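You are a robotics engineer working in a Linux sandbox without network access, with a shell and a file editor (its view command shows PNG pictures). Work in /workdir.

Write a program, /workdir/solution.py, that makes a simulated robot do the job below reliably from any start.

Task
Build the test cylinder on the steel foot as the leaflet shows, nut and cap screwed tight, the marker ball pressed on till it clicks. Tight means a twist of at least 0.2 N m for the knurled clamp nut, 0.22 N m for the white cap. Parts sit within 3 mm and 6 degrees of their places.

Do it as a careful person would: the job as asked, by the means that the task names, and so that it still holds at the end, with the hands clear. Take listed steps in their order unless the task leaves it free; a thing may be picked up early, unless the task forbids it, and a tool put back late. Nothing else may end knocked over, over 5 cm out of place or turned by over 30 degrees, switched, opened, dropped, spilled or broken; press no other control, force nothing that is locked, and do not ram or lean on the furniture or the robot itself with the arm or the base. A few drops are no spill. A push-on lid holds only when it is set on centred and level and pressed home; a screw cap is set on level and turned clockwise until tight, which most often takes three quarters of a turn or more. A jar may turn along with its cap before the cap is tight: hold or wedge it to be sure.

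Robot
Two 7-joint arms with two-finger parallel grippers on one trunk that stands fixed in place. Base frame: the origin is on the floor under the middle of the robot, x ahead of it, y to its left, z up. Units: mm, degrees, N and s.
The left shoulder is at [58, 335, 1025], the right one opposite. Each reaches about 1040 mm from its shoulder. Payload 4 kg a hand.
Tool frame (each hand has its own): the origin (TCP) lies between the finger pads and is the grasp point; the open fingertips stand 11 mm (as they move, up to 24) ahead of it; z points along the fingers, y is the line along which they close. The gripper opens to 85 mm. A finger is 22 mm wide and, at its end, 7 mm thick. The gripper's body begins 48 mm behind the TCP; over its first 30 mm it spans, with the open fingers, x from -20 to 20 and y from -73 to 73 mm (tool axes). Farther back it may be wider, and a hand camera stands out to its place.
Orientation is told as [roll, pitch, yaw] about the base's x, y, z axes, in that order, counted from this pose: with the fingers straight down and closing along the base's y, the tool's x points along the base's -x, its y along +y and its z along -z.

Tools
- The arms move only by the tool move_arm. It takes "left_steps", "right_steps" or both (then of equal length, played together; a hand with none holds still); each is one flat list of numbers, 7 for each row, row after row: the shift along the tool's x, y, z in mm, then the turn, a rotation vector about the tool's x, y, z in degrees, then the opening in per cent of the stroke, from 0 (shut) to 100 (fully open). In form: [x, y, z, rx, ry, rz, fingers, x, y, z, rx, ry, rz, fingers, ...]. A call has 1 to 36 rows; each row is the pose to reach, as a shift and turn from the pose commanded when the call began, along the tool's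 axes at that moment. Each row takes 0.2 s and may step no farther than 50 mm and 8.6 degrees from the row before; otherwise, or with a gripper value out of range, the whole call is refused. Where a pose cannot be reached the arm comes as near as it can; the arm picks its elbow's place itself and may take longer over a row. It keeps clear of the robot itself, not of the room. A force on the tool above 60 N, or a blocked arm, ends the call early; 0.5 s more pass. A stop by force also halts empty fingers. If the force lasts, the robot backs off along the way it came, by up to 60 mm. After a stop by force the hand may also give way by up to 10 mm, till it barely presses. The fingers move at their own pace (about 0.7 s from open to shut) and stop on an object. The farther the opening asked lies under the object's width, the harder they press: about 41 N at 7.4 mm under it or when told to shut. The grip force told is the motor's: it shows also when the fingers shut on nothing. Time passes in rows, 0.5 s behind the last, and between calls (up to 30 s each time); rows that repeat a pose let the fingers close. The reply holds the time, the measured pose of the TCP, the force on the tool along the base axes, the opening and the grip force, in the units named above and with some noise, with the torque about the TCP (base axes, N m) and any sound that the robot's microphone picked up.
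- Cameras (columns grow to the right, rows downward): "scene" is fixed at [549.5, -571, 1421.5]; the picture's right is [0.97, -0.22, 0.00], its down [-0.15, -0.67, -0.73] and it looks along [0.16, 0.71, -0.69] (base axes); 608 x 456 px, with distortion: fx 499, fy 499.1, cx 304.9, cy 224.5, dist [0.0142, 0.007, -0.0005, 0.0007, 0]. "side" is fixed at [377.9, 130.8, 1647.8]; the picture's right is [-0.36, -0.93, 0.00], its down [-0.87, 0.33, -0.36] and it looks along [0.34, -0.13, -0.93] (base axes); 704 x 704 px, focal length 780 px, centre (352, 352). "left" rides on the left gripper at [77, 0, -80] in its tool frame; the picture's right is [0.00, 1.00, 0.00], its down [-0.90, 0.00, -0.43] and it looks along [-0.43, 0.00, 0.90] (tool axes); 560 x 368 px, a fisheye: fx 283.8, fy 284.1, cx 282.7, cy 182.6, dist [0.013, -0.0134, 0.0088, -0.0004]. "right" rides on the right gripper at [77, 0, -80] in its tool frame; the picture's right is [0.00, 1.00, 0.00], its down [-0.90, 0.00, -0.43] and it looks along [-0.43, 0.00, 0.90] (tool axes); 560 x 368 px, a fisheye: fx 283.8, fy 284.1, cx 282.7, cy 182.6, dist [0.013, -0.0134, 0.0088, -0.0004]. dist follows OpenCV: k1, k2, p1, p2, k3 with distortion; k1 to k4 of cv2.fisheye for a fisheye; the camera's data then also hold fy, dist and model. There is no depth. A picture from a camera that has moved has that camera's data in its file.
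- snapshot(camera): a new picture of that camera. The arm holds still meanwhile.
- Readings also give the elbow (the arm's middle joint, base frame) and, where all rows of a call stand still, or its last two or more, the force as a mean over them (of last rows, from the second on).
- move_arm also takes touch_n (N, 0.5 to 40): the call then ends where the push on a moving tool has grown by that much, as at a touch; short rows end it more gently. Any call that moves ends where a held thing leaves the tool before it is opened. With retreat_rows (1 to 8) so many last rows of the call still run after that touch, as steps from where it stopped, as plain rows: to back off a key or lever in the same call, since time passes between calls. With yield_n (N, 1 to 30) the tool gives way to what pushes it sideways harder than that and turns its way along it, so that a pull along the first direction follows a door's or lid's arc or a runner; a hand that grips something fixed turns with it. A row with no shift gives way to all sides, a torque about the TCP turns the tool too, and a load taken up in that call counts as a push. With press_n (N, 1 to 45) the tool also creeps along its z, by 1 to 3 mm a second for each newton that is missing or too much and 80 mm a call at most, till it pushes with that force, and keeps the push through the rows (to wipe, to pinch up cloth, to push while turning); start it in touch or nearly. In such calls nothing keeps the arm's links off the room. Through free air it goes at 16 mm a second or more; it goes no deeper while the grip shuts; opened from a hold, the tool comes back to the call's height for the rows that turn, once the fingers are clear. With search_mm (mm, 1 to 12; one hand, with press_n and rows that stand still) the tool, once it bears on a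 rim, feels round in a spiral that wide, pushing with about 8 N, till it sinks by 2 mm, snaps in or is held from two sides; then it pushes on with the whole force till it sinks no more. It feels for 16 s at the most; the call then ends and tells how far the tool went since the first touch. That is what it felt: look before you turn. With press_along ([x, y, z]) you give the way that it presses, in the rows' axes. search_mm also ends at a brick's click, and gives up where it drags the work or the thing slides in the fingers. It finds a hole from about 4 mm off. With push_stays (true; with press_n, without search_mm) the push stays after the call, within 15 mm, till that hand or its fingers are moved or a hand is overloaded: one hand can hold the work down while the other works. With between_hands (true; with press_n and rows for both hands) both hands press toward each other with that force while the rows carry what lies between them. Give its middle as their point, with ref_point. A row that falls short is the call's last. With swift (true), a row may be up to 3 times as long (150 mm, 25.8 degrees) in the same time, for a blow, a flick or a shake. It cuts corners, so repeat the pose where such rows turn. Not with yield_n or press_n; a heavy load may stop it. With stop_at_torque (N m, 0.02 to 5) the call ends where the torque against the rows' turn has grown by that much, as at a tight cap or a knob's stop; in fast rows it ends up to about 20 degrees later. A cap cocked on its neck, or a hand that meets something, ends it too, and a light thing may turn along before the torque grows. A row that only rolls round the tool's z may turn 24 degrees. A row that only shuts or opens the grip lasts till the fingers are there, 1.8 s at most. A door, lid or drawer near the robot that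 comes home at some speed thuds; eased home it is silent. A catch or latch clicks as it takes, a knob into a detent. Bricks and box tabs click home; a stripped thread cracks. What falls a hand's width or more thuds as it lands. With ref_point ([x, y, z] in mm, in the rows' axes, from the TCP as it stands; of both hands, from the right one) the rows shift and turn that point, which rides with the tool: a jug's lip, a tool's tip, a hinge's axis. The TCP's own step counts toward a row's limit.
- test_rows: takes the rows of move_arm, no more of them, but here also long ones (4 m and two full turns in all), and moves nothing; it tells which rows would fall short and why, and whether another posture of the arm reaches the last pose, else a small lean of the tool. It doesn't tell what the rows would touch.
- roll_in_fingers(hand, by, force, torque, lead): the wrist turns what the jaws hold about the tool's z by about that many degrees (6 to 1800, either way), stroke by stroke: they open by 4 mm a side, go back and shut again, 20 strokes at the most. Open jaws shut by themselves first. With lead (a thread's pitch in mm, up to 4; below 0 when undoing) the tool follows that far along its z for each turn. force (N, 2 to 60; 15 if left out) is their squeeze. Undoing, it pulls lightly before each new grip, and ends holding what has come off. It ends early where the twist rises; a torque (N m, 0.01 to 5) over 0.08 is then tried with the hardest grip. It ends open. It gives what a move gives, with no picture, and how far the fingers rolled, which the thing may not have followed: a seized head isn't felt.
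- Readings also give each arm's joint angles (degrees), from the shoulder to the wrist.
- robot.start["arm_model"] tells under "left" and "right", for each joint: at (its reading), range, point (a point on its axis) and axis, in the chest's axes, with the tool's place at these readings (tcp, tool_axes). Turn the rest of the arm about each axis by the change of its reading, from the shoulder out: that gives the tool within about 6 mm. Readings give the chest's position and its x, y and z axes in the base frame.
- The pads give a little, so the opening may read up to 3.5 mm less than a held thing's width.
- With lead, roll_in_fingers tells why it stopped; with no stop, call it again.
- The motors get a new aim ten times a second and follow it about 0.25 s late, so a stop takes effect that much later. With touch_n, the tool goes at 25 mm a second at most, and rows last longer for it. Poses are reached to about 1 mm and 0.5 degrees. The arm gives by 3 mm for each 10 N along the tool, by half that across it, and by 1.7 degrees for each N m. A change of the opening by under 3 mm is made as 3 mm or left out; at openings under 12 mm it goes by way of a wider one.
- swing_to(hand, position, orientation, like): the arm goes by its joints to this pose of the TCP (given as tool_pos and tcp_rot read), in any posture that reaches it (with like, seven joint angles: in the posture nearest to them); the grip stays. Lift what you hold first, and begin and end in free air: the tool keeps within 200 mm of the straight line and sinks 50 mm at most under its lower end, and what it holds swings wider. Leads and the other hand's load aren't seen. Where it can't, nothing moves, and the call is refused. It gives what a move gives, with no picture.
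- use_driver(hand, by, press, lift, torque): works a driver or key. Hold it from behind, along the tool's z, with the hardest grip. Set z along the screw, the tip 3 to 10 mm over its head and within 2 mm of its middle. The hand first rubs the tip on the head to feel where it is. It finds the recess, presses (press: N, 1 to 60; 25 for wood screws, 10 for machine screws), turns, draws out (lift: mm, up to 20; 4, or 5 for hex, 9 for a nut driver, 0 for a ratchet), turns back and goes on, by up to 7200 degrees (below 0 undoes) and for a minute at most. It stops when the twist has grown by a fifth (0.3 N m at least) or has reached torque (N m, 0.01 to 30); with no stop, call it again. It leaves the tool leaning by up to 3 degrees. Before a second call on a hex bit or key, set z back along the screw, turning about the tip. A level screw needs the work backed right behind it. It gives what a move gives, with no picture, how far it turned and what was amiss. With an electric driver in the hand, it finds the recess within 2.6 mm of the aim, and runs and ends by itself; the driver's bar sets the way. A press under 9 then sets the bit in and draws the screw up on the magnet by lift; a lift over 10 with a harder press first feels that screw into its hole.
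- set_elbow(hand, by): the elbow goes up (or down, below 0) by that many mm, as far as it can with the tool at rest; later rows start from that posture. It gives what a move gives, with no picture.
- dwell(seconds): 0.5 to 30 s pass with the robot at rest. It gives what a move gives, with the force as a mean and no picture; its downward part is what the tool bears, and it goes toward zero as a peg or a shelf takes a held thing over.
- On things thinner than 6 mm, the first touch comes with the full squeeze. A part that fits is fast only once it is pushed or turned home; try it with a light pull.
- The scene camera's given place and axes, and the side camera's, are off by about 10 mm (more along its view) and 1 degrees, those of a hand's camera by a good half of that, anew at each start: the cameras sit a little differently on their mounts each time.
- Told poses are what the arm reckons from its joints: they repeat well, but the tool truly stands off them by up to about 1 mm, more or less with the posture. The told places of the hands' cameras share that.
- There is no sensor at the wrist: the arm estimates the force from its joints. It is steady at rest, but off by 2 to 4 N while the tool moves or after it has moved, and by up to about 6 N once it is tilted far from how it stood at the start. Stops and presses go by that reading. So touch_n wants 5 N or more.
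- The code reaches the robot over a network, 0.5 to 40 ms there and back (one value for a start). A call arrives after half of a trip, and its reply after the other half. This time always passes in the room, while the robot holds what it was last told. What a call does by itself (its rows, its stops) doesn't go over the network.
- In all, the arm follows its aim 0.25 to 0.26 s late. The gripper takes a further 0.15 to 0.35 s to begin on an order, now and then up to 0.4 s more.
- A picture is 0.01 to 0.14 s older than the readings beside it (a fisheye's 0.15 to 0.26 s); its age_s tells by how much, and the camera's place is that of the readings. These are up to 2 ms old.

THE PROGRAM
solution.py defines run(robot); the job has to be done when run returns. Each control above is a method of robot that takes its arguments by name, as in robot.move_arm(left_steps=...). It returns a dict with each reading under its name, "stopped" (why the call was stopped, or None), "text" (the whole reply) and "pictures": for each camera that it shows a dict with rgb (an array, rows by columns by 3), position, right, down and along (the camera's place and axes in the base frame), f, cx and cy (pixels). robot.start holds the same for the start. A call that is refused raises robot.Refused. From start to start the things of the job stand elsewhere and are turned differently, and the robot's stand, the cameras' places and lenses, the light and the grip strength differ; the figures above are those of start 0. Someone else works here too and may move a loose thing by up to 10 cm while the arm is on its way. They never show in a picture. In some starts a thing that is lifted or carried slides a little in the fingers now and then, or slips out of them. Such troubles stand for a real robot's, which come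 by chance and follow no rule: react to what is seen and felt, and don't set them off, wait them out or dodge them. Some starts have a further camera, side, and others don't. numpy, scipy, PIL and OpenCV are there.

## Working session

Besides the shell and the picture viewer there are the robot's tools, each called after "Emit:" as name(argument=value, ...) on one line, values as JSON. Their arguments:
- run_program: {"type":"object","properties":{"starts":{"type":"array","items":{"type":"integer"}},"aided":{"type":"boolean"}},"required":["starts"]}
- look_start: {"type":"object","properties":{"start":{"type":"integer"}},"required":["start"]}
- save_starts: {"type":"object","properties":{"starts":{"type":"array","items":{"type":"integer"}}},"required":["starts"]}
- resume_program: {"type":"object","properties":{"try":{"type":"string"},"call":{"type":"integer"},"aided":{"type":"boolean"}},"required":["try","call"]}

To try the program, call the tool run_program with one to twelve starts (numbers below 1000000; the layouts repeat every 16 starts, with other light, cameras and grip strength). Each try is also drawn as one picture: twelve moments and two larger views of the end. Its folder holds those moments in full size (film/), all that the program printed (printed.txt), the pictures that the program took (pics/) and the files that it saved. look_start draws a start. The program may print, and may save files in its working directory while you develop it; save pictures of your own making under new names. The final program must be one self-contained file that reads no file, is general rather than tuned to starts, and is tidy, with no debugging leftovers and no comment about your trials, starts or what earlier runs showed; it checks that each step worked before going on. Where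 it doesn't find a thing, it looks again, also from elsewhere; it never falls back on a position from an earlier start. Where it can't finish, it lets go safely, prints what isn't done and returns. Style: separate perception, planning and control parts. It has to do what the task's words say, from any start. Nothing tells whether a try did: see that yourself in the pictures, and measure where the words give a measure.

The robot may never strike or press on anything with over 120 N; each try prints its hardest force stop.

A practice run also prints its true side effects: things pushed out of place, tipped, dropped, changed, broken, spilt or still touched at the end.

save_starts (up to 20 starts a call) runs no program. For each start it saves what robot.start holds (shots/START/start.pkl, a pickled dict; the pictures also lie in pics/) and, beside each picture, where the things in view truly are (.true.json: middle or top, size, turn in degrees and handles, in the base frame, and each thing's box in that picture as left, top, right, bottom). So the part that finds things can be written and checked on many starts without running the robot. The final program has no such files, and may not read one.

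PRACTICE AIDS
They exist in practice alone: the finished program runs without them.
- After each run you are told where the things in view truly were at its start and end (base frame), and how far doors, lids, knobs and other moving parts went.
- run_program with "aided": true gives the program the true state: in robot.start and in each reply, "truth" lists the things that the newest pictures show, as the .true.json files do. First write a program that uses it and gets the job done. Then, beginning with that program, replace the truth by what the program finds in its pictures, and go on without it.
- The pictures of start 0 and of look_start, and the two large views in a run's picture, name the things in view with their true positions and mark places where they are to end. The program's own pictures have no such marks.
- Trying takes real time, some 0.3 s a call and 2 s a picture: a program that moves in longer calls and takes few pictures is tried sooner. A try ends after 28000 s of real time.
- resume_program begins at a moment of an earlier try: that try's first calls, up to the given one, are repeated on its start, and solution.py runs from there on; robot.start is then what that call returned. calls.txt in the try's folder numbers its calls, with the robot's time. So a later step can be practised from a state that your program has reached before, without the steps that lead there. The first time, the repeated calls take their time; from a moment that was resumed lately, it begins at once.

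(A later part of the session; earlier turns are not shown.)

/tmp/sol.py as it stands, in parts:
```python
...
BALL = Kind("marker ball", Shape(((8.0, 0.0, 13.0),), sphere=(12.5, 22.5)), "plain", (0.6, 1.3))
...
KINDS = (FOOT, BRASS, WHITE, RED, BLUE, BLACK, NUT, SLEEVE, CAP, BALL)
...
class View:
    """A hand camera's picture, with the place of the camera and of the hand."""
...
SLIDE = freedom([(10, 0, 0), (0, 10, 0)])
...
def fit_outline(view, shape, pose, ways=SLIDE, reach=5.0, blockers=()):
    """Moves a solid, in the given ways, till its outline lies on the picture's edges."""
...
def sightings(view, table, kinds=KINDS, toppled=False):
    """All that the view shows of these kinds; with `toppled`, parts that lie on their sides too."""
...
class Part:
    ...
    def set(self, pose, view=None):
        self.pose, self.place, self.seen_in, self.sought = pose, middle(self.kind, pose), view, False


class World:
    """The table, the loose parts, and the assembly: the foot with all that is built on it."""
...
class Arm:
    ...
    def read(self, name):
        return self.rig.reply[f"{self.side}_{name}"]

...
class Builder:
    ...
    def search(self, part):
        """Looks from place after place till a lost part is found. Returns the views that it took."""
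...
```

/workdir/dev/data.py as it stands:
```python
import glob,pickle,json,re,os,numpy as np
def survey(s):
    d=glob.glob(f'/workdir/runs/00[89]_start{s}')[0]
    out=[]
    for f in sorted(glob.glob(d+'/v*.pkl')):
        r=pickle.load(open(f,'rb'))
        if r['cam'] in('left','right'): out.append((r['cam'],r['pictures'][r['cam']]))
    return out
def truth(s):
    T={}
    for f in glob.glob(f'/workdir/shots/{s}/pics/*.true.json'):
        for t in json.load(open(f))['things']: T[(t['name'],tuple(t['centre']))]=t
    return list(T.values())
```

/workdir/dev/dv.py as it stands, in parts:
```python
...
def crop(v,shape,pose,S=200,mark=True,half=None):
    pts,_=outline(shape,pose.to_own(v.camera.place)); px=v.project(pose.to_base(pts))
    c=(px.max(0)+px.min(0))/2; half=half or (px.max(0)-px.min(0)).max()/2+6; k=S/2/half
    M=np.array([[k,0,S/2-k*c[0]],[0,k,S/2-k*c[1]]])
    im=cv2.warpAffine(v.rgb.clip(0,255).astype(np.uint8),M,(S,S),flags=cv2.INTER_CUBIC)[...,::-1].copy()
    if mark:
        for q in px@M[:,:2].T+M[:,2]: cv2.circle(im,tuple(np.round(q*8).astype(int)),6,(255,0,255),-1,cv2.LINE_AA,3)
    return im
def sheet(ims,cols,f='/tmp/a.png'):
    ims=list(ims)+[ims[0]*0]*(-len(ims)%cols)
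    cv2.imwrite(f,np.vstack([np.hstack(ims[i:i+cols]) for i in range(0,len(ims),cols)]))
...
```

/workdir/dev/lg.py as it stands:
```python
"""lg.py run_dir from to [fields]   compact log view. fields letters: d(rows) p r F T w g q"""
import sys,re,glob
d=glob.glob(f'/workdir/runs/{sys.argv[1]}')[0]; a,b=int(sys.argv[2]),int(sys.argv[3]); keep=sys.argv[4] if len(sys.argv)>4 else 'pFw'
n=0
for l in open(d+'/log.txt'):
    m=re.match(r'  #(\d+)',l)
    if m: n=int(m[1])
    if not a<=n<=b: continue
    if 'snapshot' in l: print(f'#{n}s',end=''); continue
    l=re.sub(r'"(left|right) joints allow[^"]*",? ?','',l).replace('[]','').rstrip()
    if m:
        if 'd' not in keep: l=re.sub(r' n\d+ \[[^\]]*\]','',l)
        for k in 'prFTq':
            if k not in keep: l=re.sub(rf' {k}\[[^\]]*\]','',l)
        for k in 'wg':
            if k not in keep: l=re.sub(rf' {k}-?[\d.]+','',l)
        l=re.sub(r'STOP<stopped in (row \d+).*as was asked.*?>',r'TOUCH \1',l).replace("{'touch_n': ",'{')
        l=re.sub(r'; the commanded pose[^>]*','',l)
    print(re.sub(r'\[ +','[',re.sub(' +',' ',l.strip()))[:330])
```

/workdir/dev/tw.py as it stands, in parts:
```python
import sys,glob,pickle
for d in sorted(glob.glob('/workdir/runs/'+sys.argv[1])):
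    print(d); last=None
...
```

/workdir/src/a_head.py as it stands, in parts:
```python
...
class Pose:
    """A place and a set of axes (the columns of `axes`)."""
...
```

```bash
cd /workdir; cat runs/013_start1/log.txt | cut -c1-300
```

```text
start foot -102 rel 257 t312.8 | L yaw-149.3 Tz 0.01 w34.7 q7 -60.6 | R Tz0.21 None
['time_s: 331.8', 'fingers rolled: 134.0', 'strokes: 3', 'stopped: the twist at the wrist rose to the torque asked for']
rif 0.2 foot -102 rel 40 t331.8 | L yaw114.8 Tz 0.05 w38.4 q7 29.8 | R Tz0.05 the twist at the wrist rose to the torque asked for
['time_s: 344.1', 'fingers rolled: 2.0', 'strokes: 2', 'stopped: the twist at the wrist rose to the torque asked for']
rif 0.15 foot -102 rel 42 t344.1 | L yaw111.7 Tz -0.01 w38.4 q7 32.8 | R Tz-0.15 the twist at the wrist rose to the torque asked for
['time_s: 356.4', 'fingers rolled: 2.0', 'strokes: 2', 'stopped: the twist at the wrist rose to the torque asked for']
rif 0.2 foot -102 rel 43 t356.4 | L yaw108.1 Tz -0.06 w38.4 q7 36.4 | R Tz-0.03 the twist at the wrist rose to the torque asked for
['time_s: 367.0', 'fingers rolled: 100.0', 'strokes: 2']
rif 0.3 foot -102 rel 46 t367.0 | L yaw8.2 Tz -0.05 w38.8 q7 134.2 | R Tz-0.12 None
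grip  t372.4 | L yaw-177.8 Tz -0.02 w25.7 q7 -5.5 | R Tz-0.13 None
sat 0.1 foot -102 rel 46 t373.2 | L yaw-179.3 Tz -0.08 w25.7 q7 -4.2 | R Tz0.08 stopped in row 2 (left hand): the torque grew by the amount asked; the
grip  t376.4 | L yaw-177.8 Tz 0.04 w25.7 q7 -5.6 | R Tz-0.04 None
sat 0.15 foot -102 rel 46 t377.2 | L yaw-179.7 Tz -0.01 w25.7 q7 -4.0 | R Tz-0.07 stopped in row 2 (left hand): the torque grew by the amount asked; the
grip  t380.2 | L yaw-177.9 Tz 0.09 w25.7 q7 -5.8 | R Tz-0.14 None
sat 0.2 foot -103 rel 45 t381.4 | L yaw173.3 Tz 0.0 w25.7 q7 2.4 | R Tz-0.05 stopped in row 4 (left hand): the torque grew by the amount asked; the
grip  t384.3 | L yaw-177.7 Tz 0.11 w25.7 q7 -6.3 | R Tz-0.14 None
sat 0.25 foot -103 rel 47 t388.9 | L yaw129.5 Tz 0.02 w25.7 q7 43.1 | R Tz-0.07 stopped in row 15 (left hand): the torque grew by the amount asked; th
grip  t392.6 | L yaw-177.5 Tz 0.08 w26.0 q7 -6.1 | R Tz-0.19 None
sat 0.3 foot -103 rel 49 t394.3 | L yaw170.9 Tz 0.05 w25.7 q7 4.7 | R Tz-0.06 stopped in row 4 (left hand): the torque grew by the amount asked; the
grip  t397.2 | L yaw-177.4 Tz -0.01 w26.0 q7 -6.7 | R Tz-0.02 None
sat 0.2 foot -104 rel 48 t398.4 | L yaw174.7 Tz -0.19 w25.1 q7 0.6 | R Tz0.11 stopped in row 4 (left hand): the torque grew by the amount asked; the
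grip  t401.8 | L yaw-177.3 Tz 0.05 w26.0 q7 -7.0 | R Tz0.04 None
sat 0.15 foot -103 rel 49 t402.7 | L yaw178.9 Tz -0.03 w25.7 q7 -3.5 | R Tz0.12 stopped in row 3 (left hand): the torque grew by the amount asked; the
swift foot -104 rel 50 t410.8 | L yaw43.1 Tz 0.08 w25.7 q7 93.0 | R Tz-0.23 None
swift foot -104 rel 51 t419.9 | L yaw43.0 Tz 0.16 w25.7 q7 92.8 | R Tz-0.17 None
swift foot -104 rel 52 t429.2 | L yaw43.1 Tz 0.22 w25.7 q7 92.9 | R Tz-0.25 None
slow foot -104 rel 54 t442.9 | L yaw43.1 Tz 0.02 w26.0 q7 120.9 | R Tz-0.15 None
slow foot -104 rel 56 t457.3 | L yaw43.1 Tz 0.25 w26.0 q7 123.5 | R Tz-0.29 None
shake y foot -105 rel 56 t468.9 | L yaw51.2 Tz 0.12 w25.7 q7 116.6 | R Tz-0.03 None
shake y foot -105 rel 57 t480.1 | L yaw51.0 Tz 0.19 w25.1 q7 117.1 | R Tz-0.13 None
pulse foot -105 rel 58 t492.4 | L yaw76.0 Tz 0.05 w25.7 q7 95.8 | R Tz-0.14 None
pulse foot -106 rel 58 t504.2 | L yaw75.9 Tz 0.11 w25.7 q7 97.6 | R Tz0.0 None
```

```bash
cd /workdir; python3 dev/lg.py 010_start0 309 311 dprFTwq; n=$(grep -A1 -m1 '>lower marker' runs/010_start3/log.txt | grep -o '#[0-9]*' | tr -d '#'); python3 dev/lg.py 010_start3 $((n-2)) $((n+2)) dprFTw; grep -n -B6 -m1 'TROUBLE' runs/010_start3/log.txt | grep -o '#[0-9]*' | tr '\n' ' ';  grep -B2 'held thing' runs/010_start3/log.txt | grep -o '#[0-9]*' | tr '\n' ' '; cat dev/e6.py | tail -12
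```

```text
#309 t=545.1 | r n1 [0. 0. 0.3 0. 0.1 -0. 0. ] p[636.4,136.4,949.9] r[2.1,82.3,-138.7] F[3.9,0.8,1.0] T[-0.12,0.22,-0.12] w24.8 q[78 72 65 110 5 -64 -61]
#310 t=546.9 {17.0} | r n6 [-27.2 -0.1 3.7 0. -0. 0.1 0. ] p[637.0,136.0,933.2] r[1.8,83.3,-139.1] F[2.2,-0.6,14.0] T[-0.07,-0.09,-0.17] w24.8 q[77 75 64 110 1 -66 -61]
<lower TROUBLE it met nothing where it should have come to rest
<mount TROUBLE it met nothing where it should have come to rest
>let_go
#311 t=547.8 | r n2 [43.2 0.2 -5.1 0. 0. 0. 0. ] p[637.2,136.7,965.6] r[-1.0,82.3,-141.7] F[3.6,1.4,1.3] T[-0.13,0.19,-0.22] w24.8 q[78 70 66 110 7 -64 -62]
>set_down
#353 t=614.5 | l n4 [-12.3 0.1 1.9 -0.1 -0.1 -0.1 0. ] p[580.5,-68.7,949.4] r[-2.5,82.0,139.8] F[-1.0,1.0,1.8] T[0.0,0.88,0.1] w24.9
#354shold_in d[-0.1 0.1 -0.1] a0.0 [590.9 -77.8 941.9] err[-0.1 -0.8 -1.1]
>lower marker ball
#355 t=615.2 | l n1 [0. -0.1 -0. -0.1 -0. -0.1 0. ] p[580.5,-68.6,949.7] r[-2.5,82.0,139.8] F[-0.9,1.0,1.8] T[0.0,0.88,0.1] w24.9
#356 t=616.9 {17.0} | l n6 [-27.3 0.1 3.8 -0.1 -0. -0.1 0. ] p[581.2,-69.2,933.3] r[-2.2,83.2,139.8] F[-1.1,3.5,16.1] T[-0.17,0.66,0.05] w24.9
<lower TROUBLE it met nothing where it should have come to rest
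<mount TROUBLE it met nothing where it should have come to rest
>let_go
#357 t=617.8 | l n2 [42.9 -0.2 -5.1 0. 0. 0. 0. ] p[580.4,-68.8,965.2] r[-0.3,81.8,141.5] F[0.1,-0.3,0.2] T[0.02,0.61,0.2] w24.9
>set_down
#219 #220 #221 #222 #223 #221 #222 #302 #303 #304     B=np.array([651.6,-227.3,752.5])
    x.go(h,[620,-220,950],lean(60,0),g=50); x.go(h,[B[0],B[1],800],lean(133,0)); x.st(h); x.snap(h,'ball')
    x.go(h,[B[0],B[1],742+23.8],lean(133,0),v=8,touch_n=8); x.grip(h,0); x.st(h,'shut'); x.snap(h)
    p,R=x.pose(h); off=R.T@(B-p)
    x.go(h,[B[0],B[1],950]); x.go(h,[600,-100,1000],lean(60,40)); R=lean(39,82); q=np.array([F[0],F[1],920+22.5+5])-R@off
    x.go(h,q+back*40+[0,0,10],R); x.st(h); x.snap(h); x.go(h,q+[0,0,5],R,v=15); x.go(h,q,R,v=5); x.st(h,'over'); x.snap(h)
    x.go('left',[655,260,880],lean(-95,90)); x.st('left'); x.snap('left'); tr(x,['marker ball','white cap'])
    print(time.time()-t0)
    for f in (6,10,15,20):
        r=x.rel(h,[0,0,-18],v=2,touch_n=f); x.st(h,'press'); print(x.pose(h)[0]+x.pose(h)[1]@off,extra(r)); x.snap('left'); tr(x,['marker ball','white cap'])
        if 'click' in r['text']: break
    x.snap(h); x.grip(h,60); p,R=x.pose(h); x.go(h,p+back*60+[0,0,20]); x.snap(h); x.snap('left'); tr(x,['marker ball','white cap','steel foot'])
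```

```bash
cd /workdir; grep -A2 '^press\|^over' runs/007_start0/printed.txt runs/006_start0/printed.txt -h | cut -c1-250 | head -30; python3 dev/lg.py 010_start3 212 246 prFw; python3 dev/lg.py 010_start3 300 305 dprFTwg
```

```text
over right t 516.4 p [636.6, 141.7, 949.6] rot [-1.6, 81.8, -142.4] F [2.0, 1.5, 3.4] T [-0.34, 0.44, -0.33] w 24.8 gf 40.4 q [6.3, 67.9, -53.8, 106.9, -2.7, -62.7, 49.6] None
 left t 519.6 p [655.3, 259.1, 880.7] rot [-81.8, 90.0, 3.0] F [-2.0, 3.4, -1.0] T [-0.61, 0.05, 0.37] w 60.8 gf 0.2 q [-21.5, 83.6, -1.7, 44.1, -71.8, 109.8, 130.6] None
   TRUTH white cap [647.0, 149.0, 902.0] tilt 0 yaw -110.0 [887.0, 917.0]
--
press right t 522.0 p [637.2, 141.4, 941.1] rot [-0.3, 82.1, -141.3] F [3.6, -1.7, 2.6] T [-0.13, 0.24, -0.02] w 24.8 gf 40.5 q [6.8, 69.0, -52.9, 106.7, -1.6, -63.9, 49.2] stopped in row 9 (right hand): the force on the tool changed by as much as wa
[647.13 149.36 938.96] ["right joints allow a turn about the tool's z of: [310.0, -300.0]", 'stops so far: 1', "stopped in row 9 (right hand): the force on the tool changed by as much as was asked; the commanded pose now lies on the row's line, as fa
   TRUTH white cap [647.0, 149.0, 902.0] tilt 0 yaw -110.0 [887.0, 917.0]
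--
press right t 524.4 p [637.7, 141.4, 935.7] rot [0.8, 82.1, -140.4] F [2.0, -0.5, 2.9] T [-0.09, 0.09, -0.36] w 24.8 gf 40.9 q [7.2, 69.4, -52.2, 106.6, -1.1, -64.5, 48.7] stopped in row 9 (right hand): the force on the tool changed by as much as was
[647.66 149.33 933.56] ["right joints allow a turn about the tool's z of: [310.0, -300.0]", 'stops so far: 1', "stopped in row 9 (right hand): the force on the tool changed by as much as was asked; the commanded pose now lies on the row's line, as fa
   TRUTH white cap [647.0, 150.0, 902.0] tilt 0 yaw -110.0 [887.0, 917.0]
--
press right t 526.7 p [637.5, 141.5, 934.3] rot [2.8, 82.5, -138.2] F [4.9, -0.7, 1.4] T [-0.27, 0.23, -0.07] w 24.8 gf 41.2 q [7.4, 69.5, -51.6, 106.6, -0.3, -64.7, 48.2] stopped in row 8 (right hand): the force on the tool changed by as much as was
[647.44 149.47 932.25] ["right joints allow a turn about the tool's z of: [310.0, -300.0]", 'heard: snap', 'stops so far: 1', "stopped in row 8 (right hand): the force on the tool changed by as much as was asked; the commanded pose now lies on the ro
   TRUTH white cap [647.0, 150.0, 902.0] tilt 0 yaw -110.0 [887.0, 917.0]
--
press right t 529.1 p [637.9, 141.7, 933.9] rot [1.9, 83.6, -139.2] F [2.4, -2.8, 19.6] T [-0.04, -0.01, -0.29] w 24.8 gf 40.8 q [7.6, 70.3, -51.2, 106.4, 1.1, -66.2, 47.5] None
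[647.88 149.67 932.09] ["right joints allow a turn about the tool's z of: [300.0, -300.0]", 'stops so far: 1']
   TRUTH white cap [647.0, 150.0, 902.0] tilt 0 yaw -110.0 [887.0, 917.0]
--
over left t 349.9 p [642.8, 152.3, 1029.8] rot [0.0, 45.4, 161.7] F [0.0, 2.2, 1.4] T [-0.35, 0.2, 0.12] w 52.0 gf 40.5 q [11.3, 18.2, -6.0, 106.3, 2.3, 10.2, -0.1] None
low left t 355.5 p [641.9, 152.1, 905.9] rot [0.0, 45.0, 162.2] F [-0.2, 2.7, 0.8] T [-0.35, -0.03, 0.26] w 52.0 gf 40.1 q [15.3, 30.8, -1.5, 115.5, 1.8, -11.3, -0.4] None
move_arm STOPPED stopped in row 9 (left hand): the force on the tool changed by as much as was asked; the commanded pose now lies on the row's line, as far along as the tool got
#212 t=351.4 | l p[573.0,-100.8,946.7] r[0.0,44.8,140.3] F[-1.2,1.7,1.0] w70.5 ['left hand out of reach, approached as far as the arm can: row 2 (row 2: joint 1 at its end (1 is at the shoulder); short by 10.0 mm and 0.0 degrees)', ]
#213 t=352.9 | l p[463.9,-51.7,1103.9] r[0.1,25.4,135.9] F[0.5,2.4,-0.4] w70.5
#214 t=359.5 swing_to{'hand': 'left', 'position': [463.88480178029886, -51.86895509381887, 1104.183816054615], 'orientation': [0.030236869546324808, 25.119944343507026, 136.13459816038758], 'like': [43.740239125965125, 40, 0, 90, 0, 20, 0]} | l n0 p[463.7,-51.5,1104.2] r[-0.2,25.2,136.0] F[0.0,1.0,1.0] w70.5
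#215 t=361.6 | l p[643.3,-224.3,968.7] r[0.1,44.9,136.2] F[-0.2,0.2,0.3] w70.5
#216sobserve 0.0s wooden:[650.3 -229.7 807.6] err[-1.7 -0.7 -0.4]
#217 t=363.0 | l p[644.6,-225.2,905.7] r[0.1,45.0,136.2] F[-0.2,1.9,1.1] w70.5
#218sobserve 0.0s wooden:[649.8 -229.6 807.6] err[-2.2 -0.6 -0.4]
#219 t=365.2 {8.0} | l p[644.5,-225.3,870.0] r[0.1,44.9,136.2] F[-0.5,1.8,1.6] w70.5
#220 t=366.8 | l p[644.6,-225.2,870.3] r[0.1,44.9,136.2] F[-0.7,2.4,1.5] w51.9
#221 t=367.7 | l p[644.8,-224.9,930.0] r[0.1,44.8,136.2] F[-0.9,1.4,0.3] w51.9
>line_up wooden sleeve
#222 t=369.1 | l p[636.4,-213.8,1066.6] r[0.1,45.1,136.8] F[-0.1,1.8,0.6] w0.0 STOP<stopped in row 4 (left hand): the held thing left the tool> ['heard: thud']
#223 t=370.3 | l p[636.4,-213.8,1066.7] r[0.1,44.9,136.7] F[0.9,1.9,1.3] w0.0
<line_up TROUBLE the part slipped from the left hand
#224 t=371.2 | l p[636.6,-213.7,1106.4] r[0.1,44.9,136.7] F[-0.1,1.4,-0.8] w0.0
<mount TROUBLE the part slipped from the left hand
>let_go
>mount wooden sleeve
>pick wooden sleeve
>approach wooden sleeve
#225 t=372.9 | l p[597.5,-176.8,974.0] r[0.1,20.4,136.6] F[0.3,1.4,0.4] w84.7
#226sobserve 0.4s steel:[590.7 -79.7 816.1] err[-1.3 0.3 -0.9] wooden:[650.4 -230.8 807.6] err[-1.6 -0.8 -0.4] MOVED
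#227 t=375.3 | l p[645.2,-226.2,970.4] r[0.0,44.9,136.2] F[-0.4,1.7,0.6] w69.9
#228sobserve 0.0s wooden:[650.7 -231.2 807.6] err[-1.3 -1.2 -0.4]
#229 t=376.7 | l p[645.6,-226.8,906.0] r[0.0,44.9,136.2] F[-0.1,1.8,0.8] w69.9
#230sobserve 0.0s wooden:[650.4 -230.9 807.6] err[-1.6 -0.9 -0.4]
#231 t=378.8 {8.0} | l p[646.2,-226.2,869.8] r[0.0,44.8,136.2] F[-0.4,2.1,1.1] w69.9
#232 t=380.6 | l p[646.1,-226.1,870.0] r[0.0,44.8,136.2] F[-0.5,2.2,1.5] w51.6
#233 t=381.6 | l p[645.4,-226.0,929.4] r[0.0,44.7,136.2] F[-0.2,1.3,-1.0] w51.6
>line_up wooden sleeve
#234 t=384.8 | l p[456.6,25.5,1042.1] r[0.0,45.1,141.7] F[0.3,1.2,0.5] w51.6
#235shold_in d[2.6 0.7 -2.2] a0.2 [461.5 20.6 983. ] err[-1.5 -0.4 2. ]
observe 0.0s steel:[593.3 -81.5 816.1] err[1.3 -1.5 -0.9] marker:[660.4 35. 751.4] err[-0.6 -1. -0.6] MOVED
#236 t=386.8 | l p[589.3,-77.6,1039.9] r[0.0,44.9,142.2] F[-1.3,1.9,0.4] w51.6
#237 t=388.1 | l p[588.9,-76.6,1027.9] r[0.0,44.9,142.2] F[0.5,0.9,0.3] w51.6
#238shold_in d[0.5 -0. 0.4] a0.0 [594.2 -81.8 968.9] err[-0.8 -0.8 2.9]
sight_past [-1.7 0.6 0. ] [591.6 -80.9 816.1] err[-0.4 -0.9 -0.9]
>lower wooden sleeve
#239 t=389.1 | l p[586.0,-75.5,1028.0] r[0.2,44.6,142.3] F[0.5,0.9,0.4] w51.6
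#240 t=395.8 {7.0} | l p[587.0,-76.4,887.9] r[0.1,44.5,142.3] F[0.3,1.4,2.1] w51.6 TOUCH row 31
>release
#241 t=397.1 | l p[586.8,-75.6,888.0] r[0.1,44.6,141.8] F[-1.0,1.1,0.6] w68.7
#242 t=398.0 | l p[586.8,-75.2,946.1] r[0.2,44.5,141.8] F[-0.9,1.1,0.4] w68.7
>inspect wooden sleeve
#243 t=399.2 | l p[532.8,-34.9,934.3] r[0.5,45.1,142.1] F[0.0,1.6,1.1] w68.7
#244sobserve 0.0s steel:[591.6 -80.1 816.1] err[-0.4 -0.1 -0.9]
find_on_foot 0.1s over seat 0.3 [591.4 -80. 825.8] err[-0.6 -1. -0.2]
>mount white cap
>pick white cap
>approach white cap
#245 t=402.0 | l p[708.7,250.7,869.2] r[0.0,44.9,172.5] F[0.6,1.2,1.8] w68.7
#246sobserve 0.1s white:[715.6 247.6 754.6] err[-0.4 -1.4 -0.4]
#300 t=517.4 | l n0 p[582.6,-71.6,762.4] r[0.1,61.7,141.9] F[2.4,1.9,1.7] T[0.14,0.73,-0.27] w51.6 g42.6 | r n3 [0. 0. 0. 0. 0. 70. 58.] p[591.7,-78.1,916.9] r[0.2,0.0,61.2] F[-5.2,3.5,2.0] T[-0.35,-0.21,0.14] w51.3 g16.4
#301 t=518.5 | l n0 p[582.3,-71.8,762.2] r[-0.3,62.1,141.9] F[0.9,1.8,1.8] T[0.04,0.52,-0.12] w51.6 g42.3 | r n1 [0. 0. 0. 0. 0. 0. 71.8] p[592.6,-79.4,916.0] r[0.2,0.0,60.7] F[-2.7,2.6,-1.6] T[-0.41,-0.39,-0.01] w61.2 g0.1
#302 t=523.9 | l n0 p[582.2,-71.8,762.2] r[-0.3,62.0,141.9] F[0.2,1.5,1.8] T[0.06,0.51,-0.1] w51.6 g42.9 | r n13 [0. 0. 0. 0. 0. -290. 71.8] p[593.3,-78.8,916.4] r[0.1,-0.1,-9.2] F[-1.5,0.4,-0.6] T[-0.05,-0.22,-0.1] w61.2 g0.1
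#303 t=525.2 | l n0 p[582.1,-71.9,762.2] r[-0.5,62.0,141.8] F[0.3,0.7,1.8] T[0.11,0.5,-0.06] w51.6 g41.8 | r n1 [0. 0. 0. 0. 0. 0. 58.] p[592.3,-78.2,916.7] r[0.2,-0.1,-9.2] F[0.2,2.7,-0.5] T[-0.07,-0.12,-0.13] w51.6 g17.7
#304 t=529.7 | l n0 p[582.2,-70.7,762.3] r[0.8,61.9,142.1] F[0.9,2.6,0.1] T[-0.35,0.74,-0.36] w51.6 g43.1 | r n13 [0. 0. 0. 0. 0. 290. 58.] p[592.6,-79.0,916.9] r[0.0,0.3,110.2] F[-2.6,-1.6,-1.7] T[-0.13,-0.06,0.46] w51.9 g16.0 STOP<stopped in row 11 (right hand): the held thing left the tool>
<screw TROUBLE the right arm was stopped: stopped in row 11 (right hand): the held thing left the tool; the commanded pose is now the measured one
<tighten TROUBLE the right arm was stopped: stopped in row 11 (right hand): the held thing left the tool; the commanded pose is now the measured one
>let_go
#305 t=530.8 | r n1 [0. 0. 0. 0. 0. 0. 71.6] p[592.6,-79.0,916.9] r[0.0,0.2,110.1] F[-1.0,0.0,-2.0] T[-0.01,-0.18,-0.02] w61.2 g0.1
```

```bash
cd /workdir; cat > dev/st.py <<'EOF'
"""st.py glob: per run one line per topic"""
import sys,glob,re,numpy as np
for d in sorted(glob.glob('/workdir/runs/'+sys.argv[1])):
    L=open(d+'/log.txt').read().split('\n'); step=''; part=''; fo=[]; nud={}; short=[]; n=0; ev=[]; g=0; rel=[]; he=None; q2=99; qm=0
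    for l in L:
        m=re.match(r'  #(\d+)',l)
        if m: n=int(m[1])
        if l.startswith('>'):
            step=l[1:].split()[0]
            if step in('mount','tighten'): part=l.split()[1][:3]+('T' if step=='tighten' else '')
            if step=='lower': key=f'{part}@{n}'; nud[key]=0
        if 'touch_n' in l and step=='lower': nud[key]+=1
        m=re.search(r'over seat (\S+)',l)
        if m: fo.append(f'{part}{float(m[1]):+.1f}')
        elif 'find_on_foot' in l: fo.append(f'{part}:NONE@{n}')
        if 'TROUBLE' in l and (not ev or l.split('TROUBLE')[1][:45] not in ev[-1]): ev.append(f'#{n}{l.split("TROUBLE")[1][:45]}')
        if 'swing_to' in l: ev.append(f'#{n} swing')
        if 'REFUSED' in l or 'Traceback' in l: ev.append(f'#{n} '+l[:80])
        if 'out of reach' in l: ev.append(f'#{n} short')
        if 'STOP<' in l and 'as was asked' not in l and 'rose to' not in l: ev.append(f'#{n} '+re.search(r'STOP<(?:[^:>]*:)?([^;>]*)',l)[1][:40])
        m=re.search(r'heard: (\w+)',l)
        if m: ev.append(f'#{n} {m[1]}')
        for m in re.finditer(r'(\w+):LOST',l): ev.append(f'#{n} lost {m[1]}')
        m=re.search(r'hold_in (NONE|d\[([^\]]*)\] a(\S+))',l)
        if m and (m[1]=='NONE' or np.linalg.norm(np.array(m[2].split(),float))>2.5 or float(m[3])>2): ev.append(f'#{n} hold {part} {re.sub(" +"," ",m[1])}')
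        for m in re.finditer(r' g([\d.]+) q\[([^\]]*)\]',l):
            g=max(g,float(m[1])); q=np.array(m[2].split(),int); q2=min(q2,q[1])
            if step not in('screw','stroke','survey'): qm=max(qm,abs(q[[0,2,4,6]]).max())
    print(d.split('/')[-1],f'grip {g} minq2 {q2} maxq {qm} nudges',{k:v for k,v in nud.items() if v>1},'|',' '.join(fo)); print('    ','; '.join(ev)[:900])
EOF
python3 dev/st.py '010*' | cut -c1-420
cat > /tmp/v1.py <<'EOF'
import sys; sys.path.insert(0,'/workdir/dev')
from dv import *
def load(f):
    L=pickle.load(open(glob.glob('/workdir/runs/'+f+'.pkl')[0],'rb')); P=lambda q:None if q is None else Pose(*q)
    v=View(L['pic'],L['side'],P(L['tool']),L['width'],P(L['mount'])); w=World(); w.table=L['table']
    for p,q in zip(w.parts,L['poses']):
        if q: p.set(P(q))
    w.built={w.parts[i]:z for i,z in L['built'].items()}; w.carried=L['carried'] and w.parts[L['carried']]
    return v,w,P(L['hold']),L['truth']
EOF
cp /tmp/v1.py dev/lk.py; python3 - <<'EOF'
import sys; sys.path.insert(0,'/workdir/dev')
from lk import *
ims=[]
for n in (317,319):
    v,w,h,T=load(f'010_start0/look{n}'); p=w.parts[-1]; f=fit_outline(v,BALL.shape,p.pose,SLIDE,7.0); print(f.support,f.seen); ims+=[crop(v,BALL.shape,f.pose,250,False),crop(v,BALL.shape,f.pose,250)]
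v,w,h,T=load('010_start0/look322')
for s in sightings(v,w.table,[k for k in KINDS if k.hue=='plain']): print(s.place,{k.name:round(g[0],2) for k,g in s.guesses.items()})
sheet(ims,4)
EOF
```

```text
010_start0 grip 41.5 minq2 -72 maxq 175 nudges {} | bra+2.2 whi+1.1 red-1.6 blu-1.6 bla-1.3 bra-1.7 knu+6.8 knuT-0.8 woo-1.2 whi+1.3 whiT-1.5
     #310 it met nothing where it should have come to ; #323 short; #325 swing; #351 it doesn't stay where it was seen; #449 no hand can get at it
010_start1 grip 27.7 minq2 -19 maxq 146 nudges {} | bra-0.5 whi+2.4 red-0.2 blu-1.5 bla-2.0 bra-1.3 knu+5.0
     #211 it doesn't get tight
010_start3 grip 45.6 minq2 -90 maxq 176 nudges {'whi@52': 3} | bra-0.1 whi+0.8 red-0.2 blu-1.7 bla-1.3 bra-1.1 knu+5.5 knuT-1.0 woo+0.3 whi+2.5 whiT-0.3
     #38 short; #40 swing; #212 short; #214 swing; #222  the held thing left the tool; #222 thud; #223 the part slipped from the left hand; #235 hold woo d[ 2.6 0.7 -2.2] a0.2; #304  the held thing left the tool; #304 the right arm was stopped: stopped in row 11; #356 it met nothing where it should have come to ; #478 it doesn't stay where it was seen
010_start4 grip 32.6 minq2 -87 maxq 176 nudges {} | bra-0.1 whi-0.2 red-1.4 blu-1.3 bla+0.5
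     #83 hold blu d[-6.4 0.7 7.7] a1.8; #121 short; #122 short; #124 short; #125 short; #125 it met nothing where it should have come to ; #139 short; #140 short; #142 short; #143 short; #143 it met nothing where it should have come to ; #158 short; #159 short; #161 short; #162 short; #162 it met nothing where it should have come to ; #176 short; #177 short; #179 short; #180 short; #180 it met nothing where it should
0.7272727272727273 1.0
0.4318181818181818 1.0
[ 580.27 -683.64] {'black spacer': 0.28, 'marker ball': 0.64}
[ 594.48 -604.06] {'knurled clamp nut': 0.16}
[ 662.75 -218.99] {'knurled clamp nut': 0.19, 'marker ball': 0.15}
```

View /tmp/a.png

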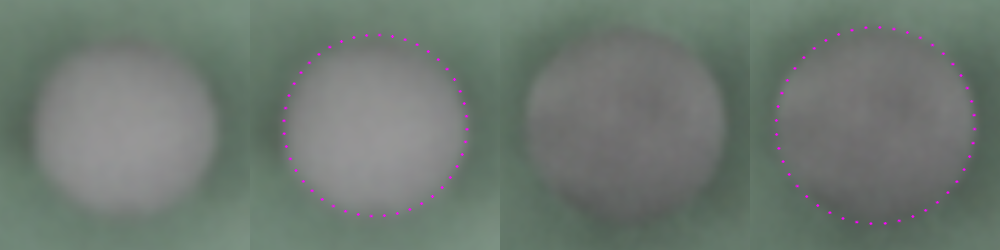

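```bash
cd /workdir; python3 dev/lg.py 010_start3 36 62 pFw | cut -c1-170; python3 dev/lg.py 010_start4 78 90 pFw | cut -c1-170; grep -h -A1 'hold_in' runs/010*/log.txt | grep -B1 sight_past | grep -o 'err.*' | tr -d '[]' | sed 's/err//' | paste - - | awk '{printf "(%.1f %.1f) ", $1-$4, $2-$5}'
```

```text
#36 t=53.4 | r p[541.5,-136.3,933.0] F[-1.1,0.5,-1.4] w53.9
#37sobserve 0.1s steel:[592.6 -78.7 816.1] err[0.6 1.3 -0.9]
find_on_foot 0.1s over seat -0.1 [593. -78.9 773. ] err[1. 1.1 -0. ]
>mount white spacer
>pick white spacer
>approach white spacer
#38 t=57.5 | r p[688.9,130.6,960.0] F[-3.2,1.6,-0.9] w46.1 ['right hand out of reach, approached as far as the arm can: row 8 (row 8: joint 1 at its end (1 is at the shou
#39 t=59.4 | r p[500.3,8.9,1103.4] F[-1.9,0.1,-1.2] w46.1
#40 t=65.9 swing_to{'hand': 'right', 'position': [500.77242627270147, 9.025080401917478, 1103.7900000000002], 'orientation': [0.029789793069633995, 25.09005032198453, -14
#41 t=68.2 | r p[713.3,174.0,865.4] F[-1.8,1.4,-0.2] w46.1
#42sobserve 0.0s white:[716.6 179.8 749.6] err[0.6 -0.2 -0.4]
#43 t=69.6 | r p[713.4,171.2,802.6] F[-3.1,1.4,-0.7] w46.1
#44sobserve 0.1s white:[715.3 180.2 749.6] err[-0.7 0.2 -0.4]
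#45 t=71.9 {8.0} | r p[711.6,172.2,765.5] F[-2.0,1.0,-0.3] w46.1
#46 t=73.0 | r p[712.5,172.2,767.0] F[-1.2,0.8,1.3] w28.1
#47 t=73.9 | r p[711.6,172.1,826.5] F[-1.5,0.4,-0.2] w28.1
>line_up white spacer
#48 t=77.5 | r p[519.8,-160.9,939.8] F[-1.5,0.1,-1.6] w28.1
#49shold_in d[0.5 0.4 0.4] a0.0 [526.1 -154.3 922.4] err[0.1 -0.3 -0.6]
observe 0.1s steel:[592.9 -79. 816.1] err[0.9 1. -0.9]
#50 t=79.1 | r p[587.9,-85.3,941.0] F[-2.5,0.9,-0.3] w28.1
#51 t=80.5 | r p[586.5,-85.7,928.1] F[-1.6,1.8,-0.6] w28.1
#52shold_in d[-0.1 -0.2 -0.1] a0.0 [592.6 -79.1 910.7] err[0.6 -0.1 -0.3]
sight_past [-0.3 -0.9 0. ] [592.5 -80. 816.1] err[0.5 0. -0.9]
>lower white spacer
#53 t=81.2 | r p[586.4,-86.7,928.6] F[-1.3,1.7,-1.5] w28.1
#54 t=83.8 {7.0} | r p[586.8,-86.7,889.7] F[-2.0,0.9,-0.8] w28.1 TOUCH row 10
#55 t=84.5 | r p[586.7,-86.6,894.6] F[-0.8,0.7,-1.1] w28.1
#56 t=85.2 | r p[587.5,-86.2,894.2] F[-1.7,0.1,-0.3] w28.1
#57 t=86.4 {7.0} | r p[587.4,-85.9,890.1] F[-2.0,0.7,-0.5] w28.1 TOUCH row 3
#58 t=87.1 | r p[587.1,-86.4,894.4] F[-2.1,1.4,-2.0] w28.1
#59 t=87.8 | r p[585.8,-86.8,894.3] F[-1.5,0.7,-1.0] w28.1
#60 t=92.4 {7.0} | r p[586.1,-86.9,807.9] F[-1.6,0.8,1.8] w28.1 TOUCH row 20
>release
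#61 t=93.5 | r p[586.0,-87.0,807.9] F[-1.7,0.7,1.7] w44.4
#62 t=95.0 | r p[585.5,-88.0,950.6] F[-1.3,1.3,-1.8] w44.4
>inspect white spacer
#78sobserve 0.0s blue:[857.4 102.1 749.6] err[-1.6 1.1 -0.4]
#79 t=112.5 {8.0} | l p[852.4,108.7,765.0] F[-0.9,1.2,1.3] w56.5
#80 t=114.2 | l p[852.4,108.5,765.1] F[-0.8,1.2,1.5] w37.6
#81 t=115.2 | l p[852.2,108.8,824.9] F[0.9,1.0,-0.6] w37.2
>line_up blue logger
#82 t=118.4 | l p[497.4,265.9,937.6] F[-0.3,0.4,0.2] w37.2
#83shold_in d[-6.4 0.7 7.7] a1.8 [501.9 258.4 912.2] err[-1.1 0.4 0.2]
observe 0.1s steel:[559.9 177.6 816.1] err[-0.1 0.6 -0.9]
#84 t=120.1 | l p[555.2,184.4,948.5] F[0.7,1.3,1.4] w37.2
#85 t=121.4 | l p[555.5,184.9,936.7] F[-0.6,1.4,0.9] w37.2
#86shold_in d[-0.1 0.2 -0.1] a0.0 [559.9 178.3 911. ] err[-1.1 0.3 0. ]
sight_past [0.4 0.4 0. ] [560.3 178.1 816.1] err[0.3 1.1 -0.9]
>lower blue logger
#87 t=122.2 | l p[556.6,184.4,936.9] F[-0.4,1.6,0.8] w37.2
#88 t=126.7 {7.0} | l p[555.7,184.6,850.8] F[-0.9,0.6,0.3] w37.2 TOUCH row 19
>release
#89 t=127.8 | l p[556.7,184.3,850.6] F[0.9,0.8,-0.6] w54.4
#90 t=129.1 | l p[556.2,185.2,949.9] F[-0.8,-0.2,0.4] w54.4
>inspect blue logger
(0.3 -0.7) (0.6 -0.8) (-0.3 0.4) (1.0 -0.8) (1.2 -1.1) (1.4 -1.1) (0.2 0.0) (-0.3 0.0) (0.1 -0.9) (-0.3 -0.6) (-0.1 -0.4) (-0.2 -0.9) (0.3 -0.9) (-0.6 0.3) (-0.7 0.1) (-0.5 0.6) (0.1 -0.1) (0.0 0.1) (-1.5 -1.2) (0.0 -1.4) (-0.2 0.2) (0.0 -0.3) (-0.4 0.1) (1.0 -1.2) (0.3 0.7) (0.4 0.3) (-1.4 -0.8) (-0.7 0.0) (-0.1 -0.9) (0.0 -1.0) (0.5 -0.3) (-1.1 -0.6) (-0.4 -0.9) (0.0 0.0) 
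```

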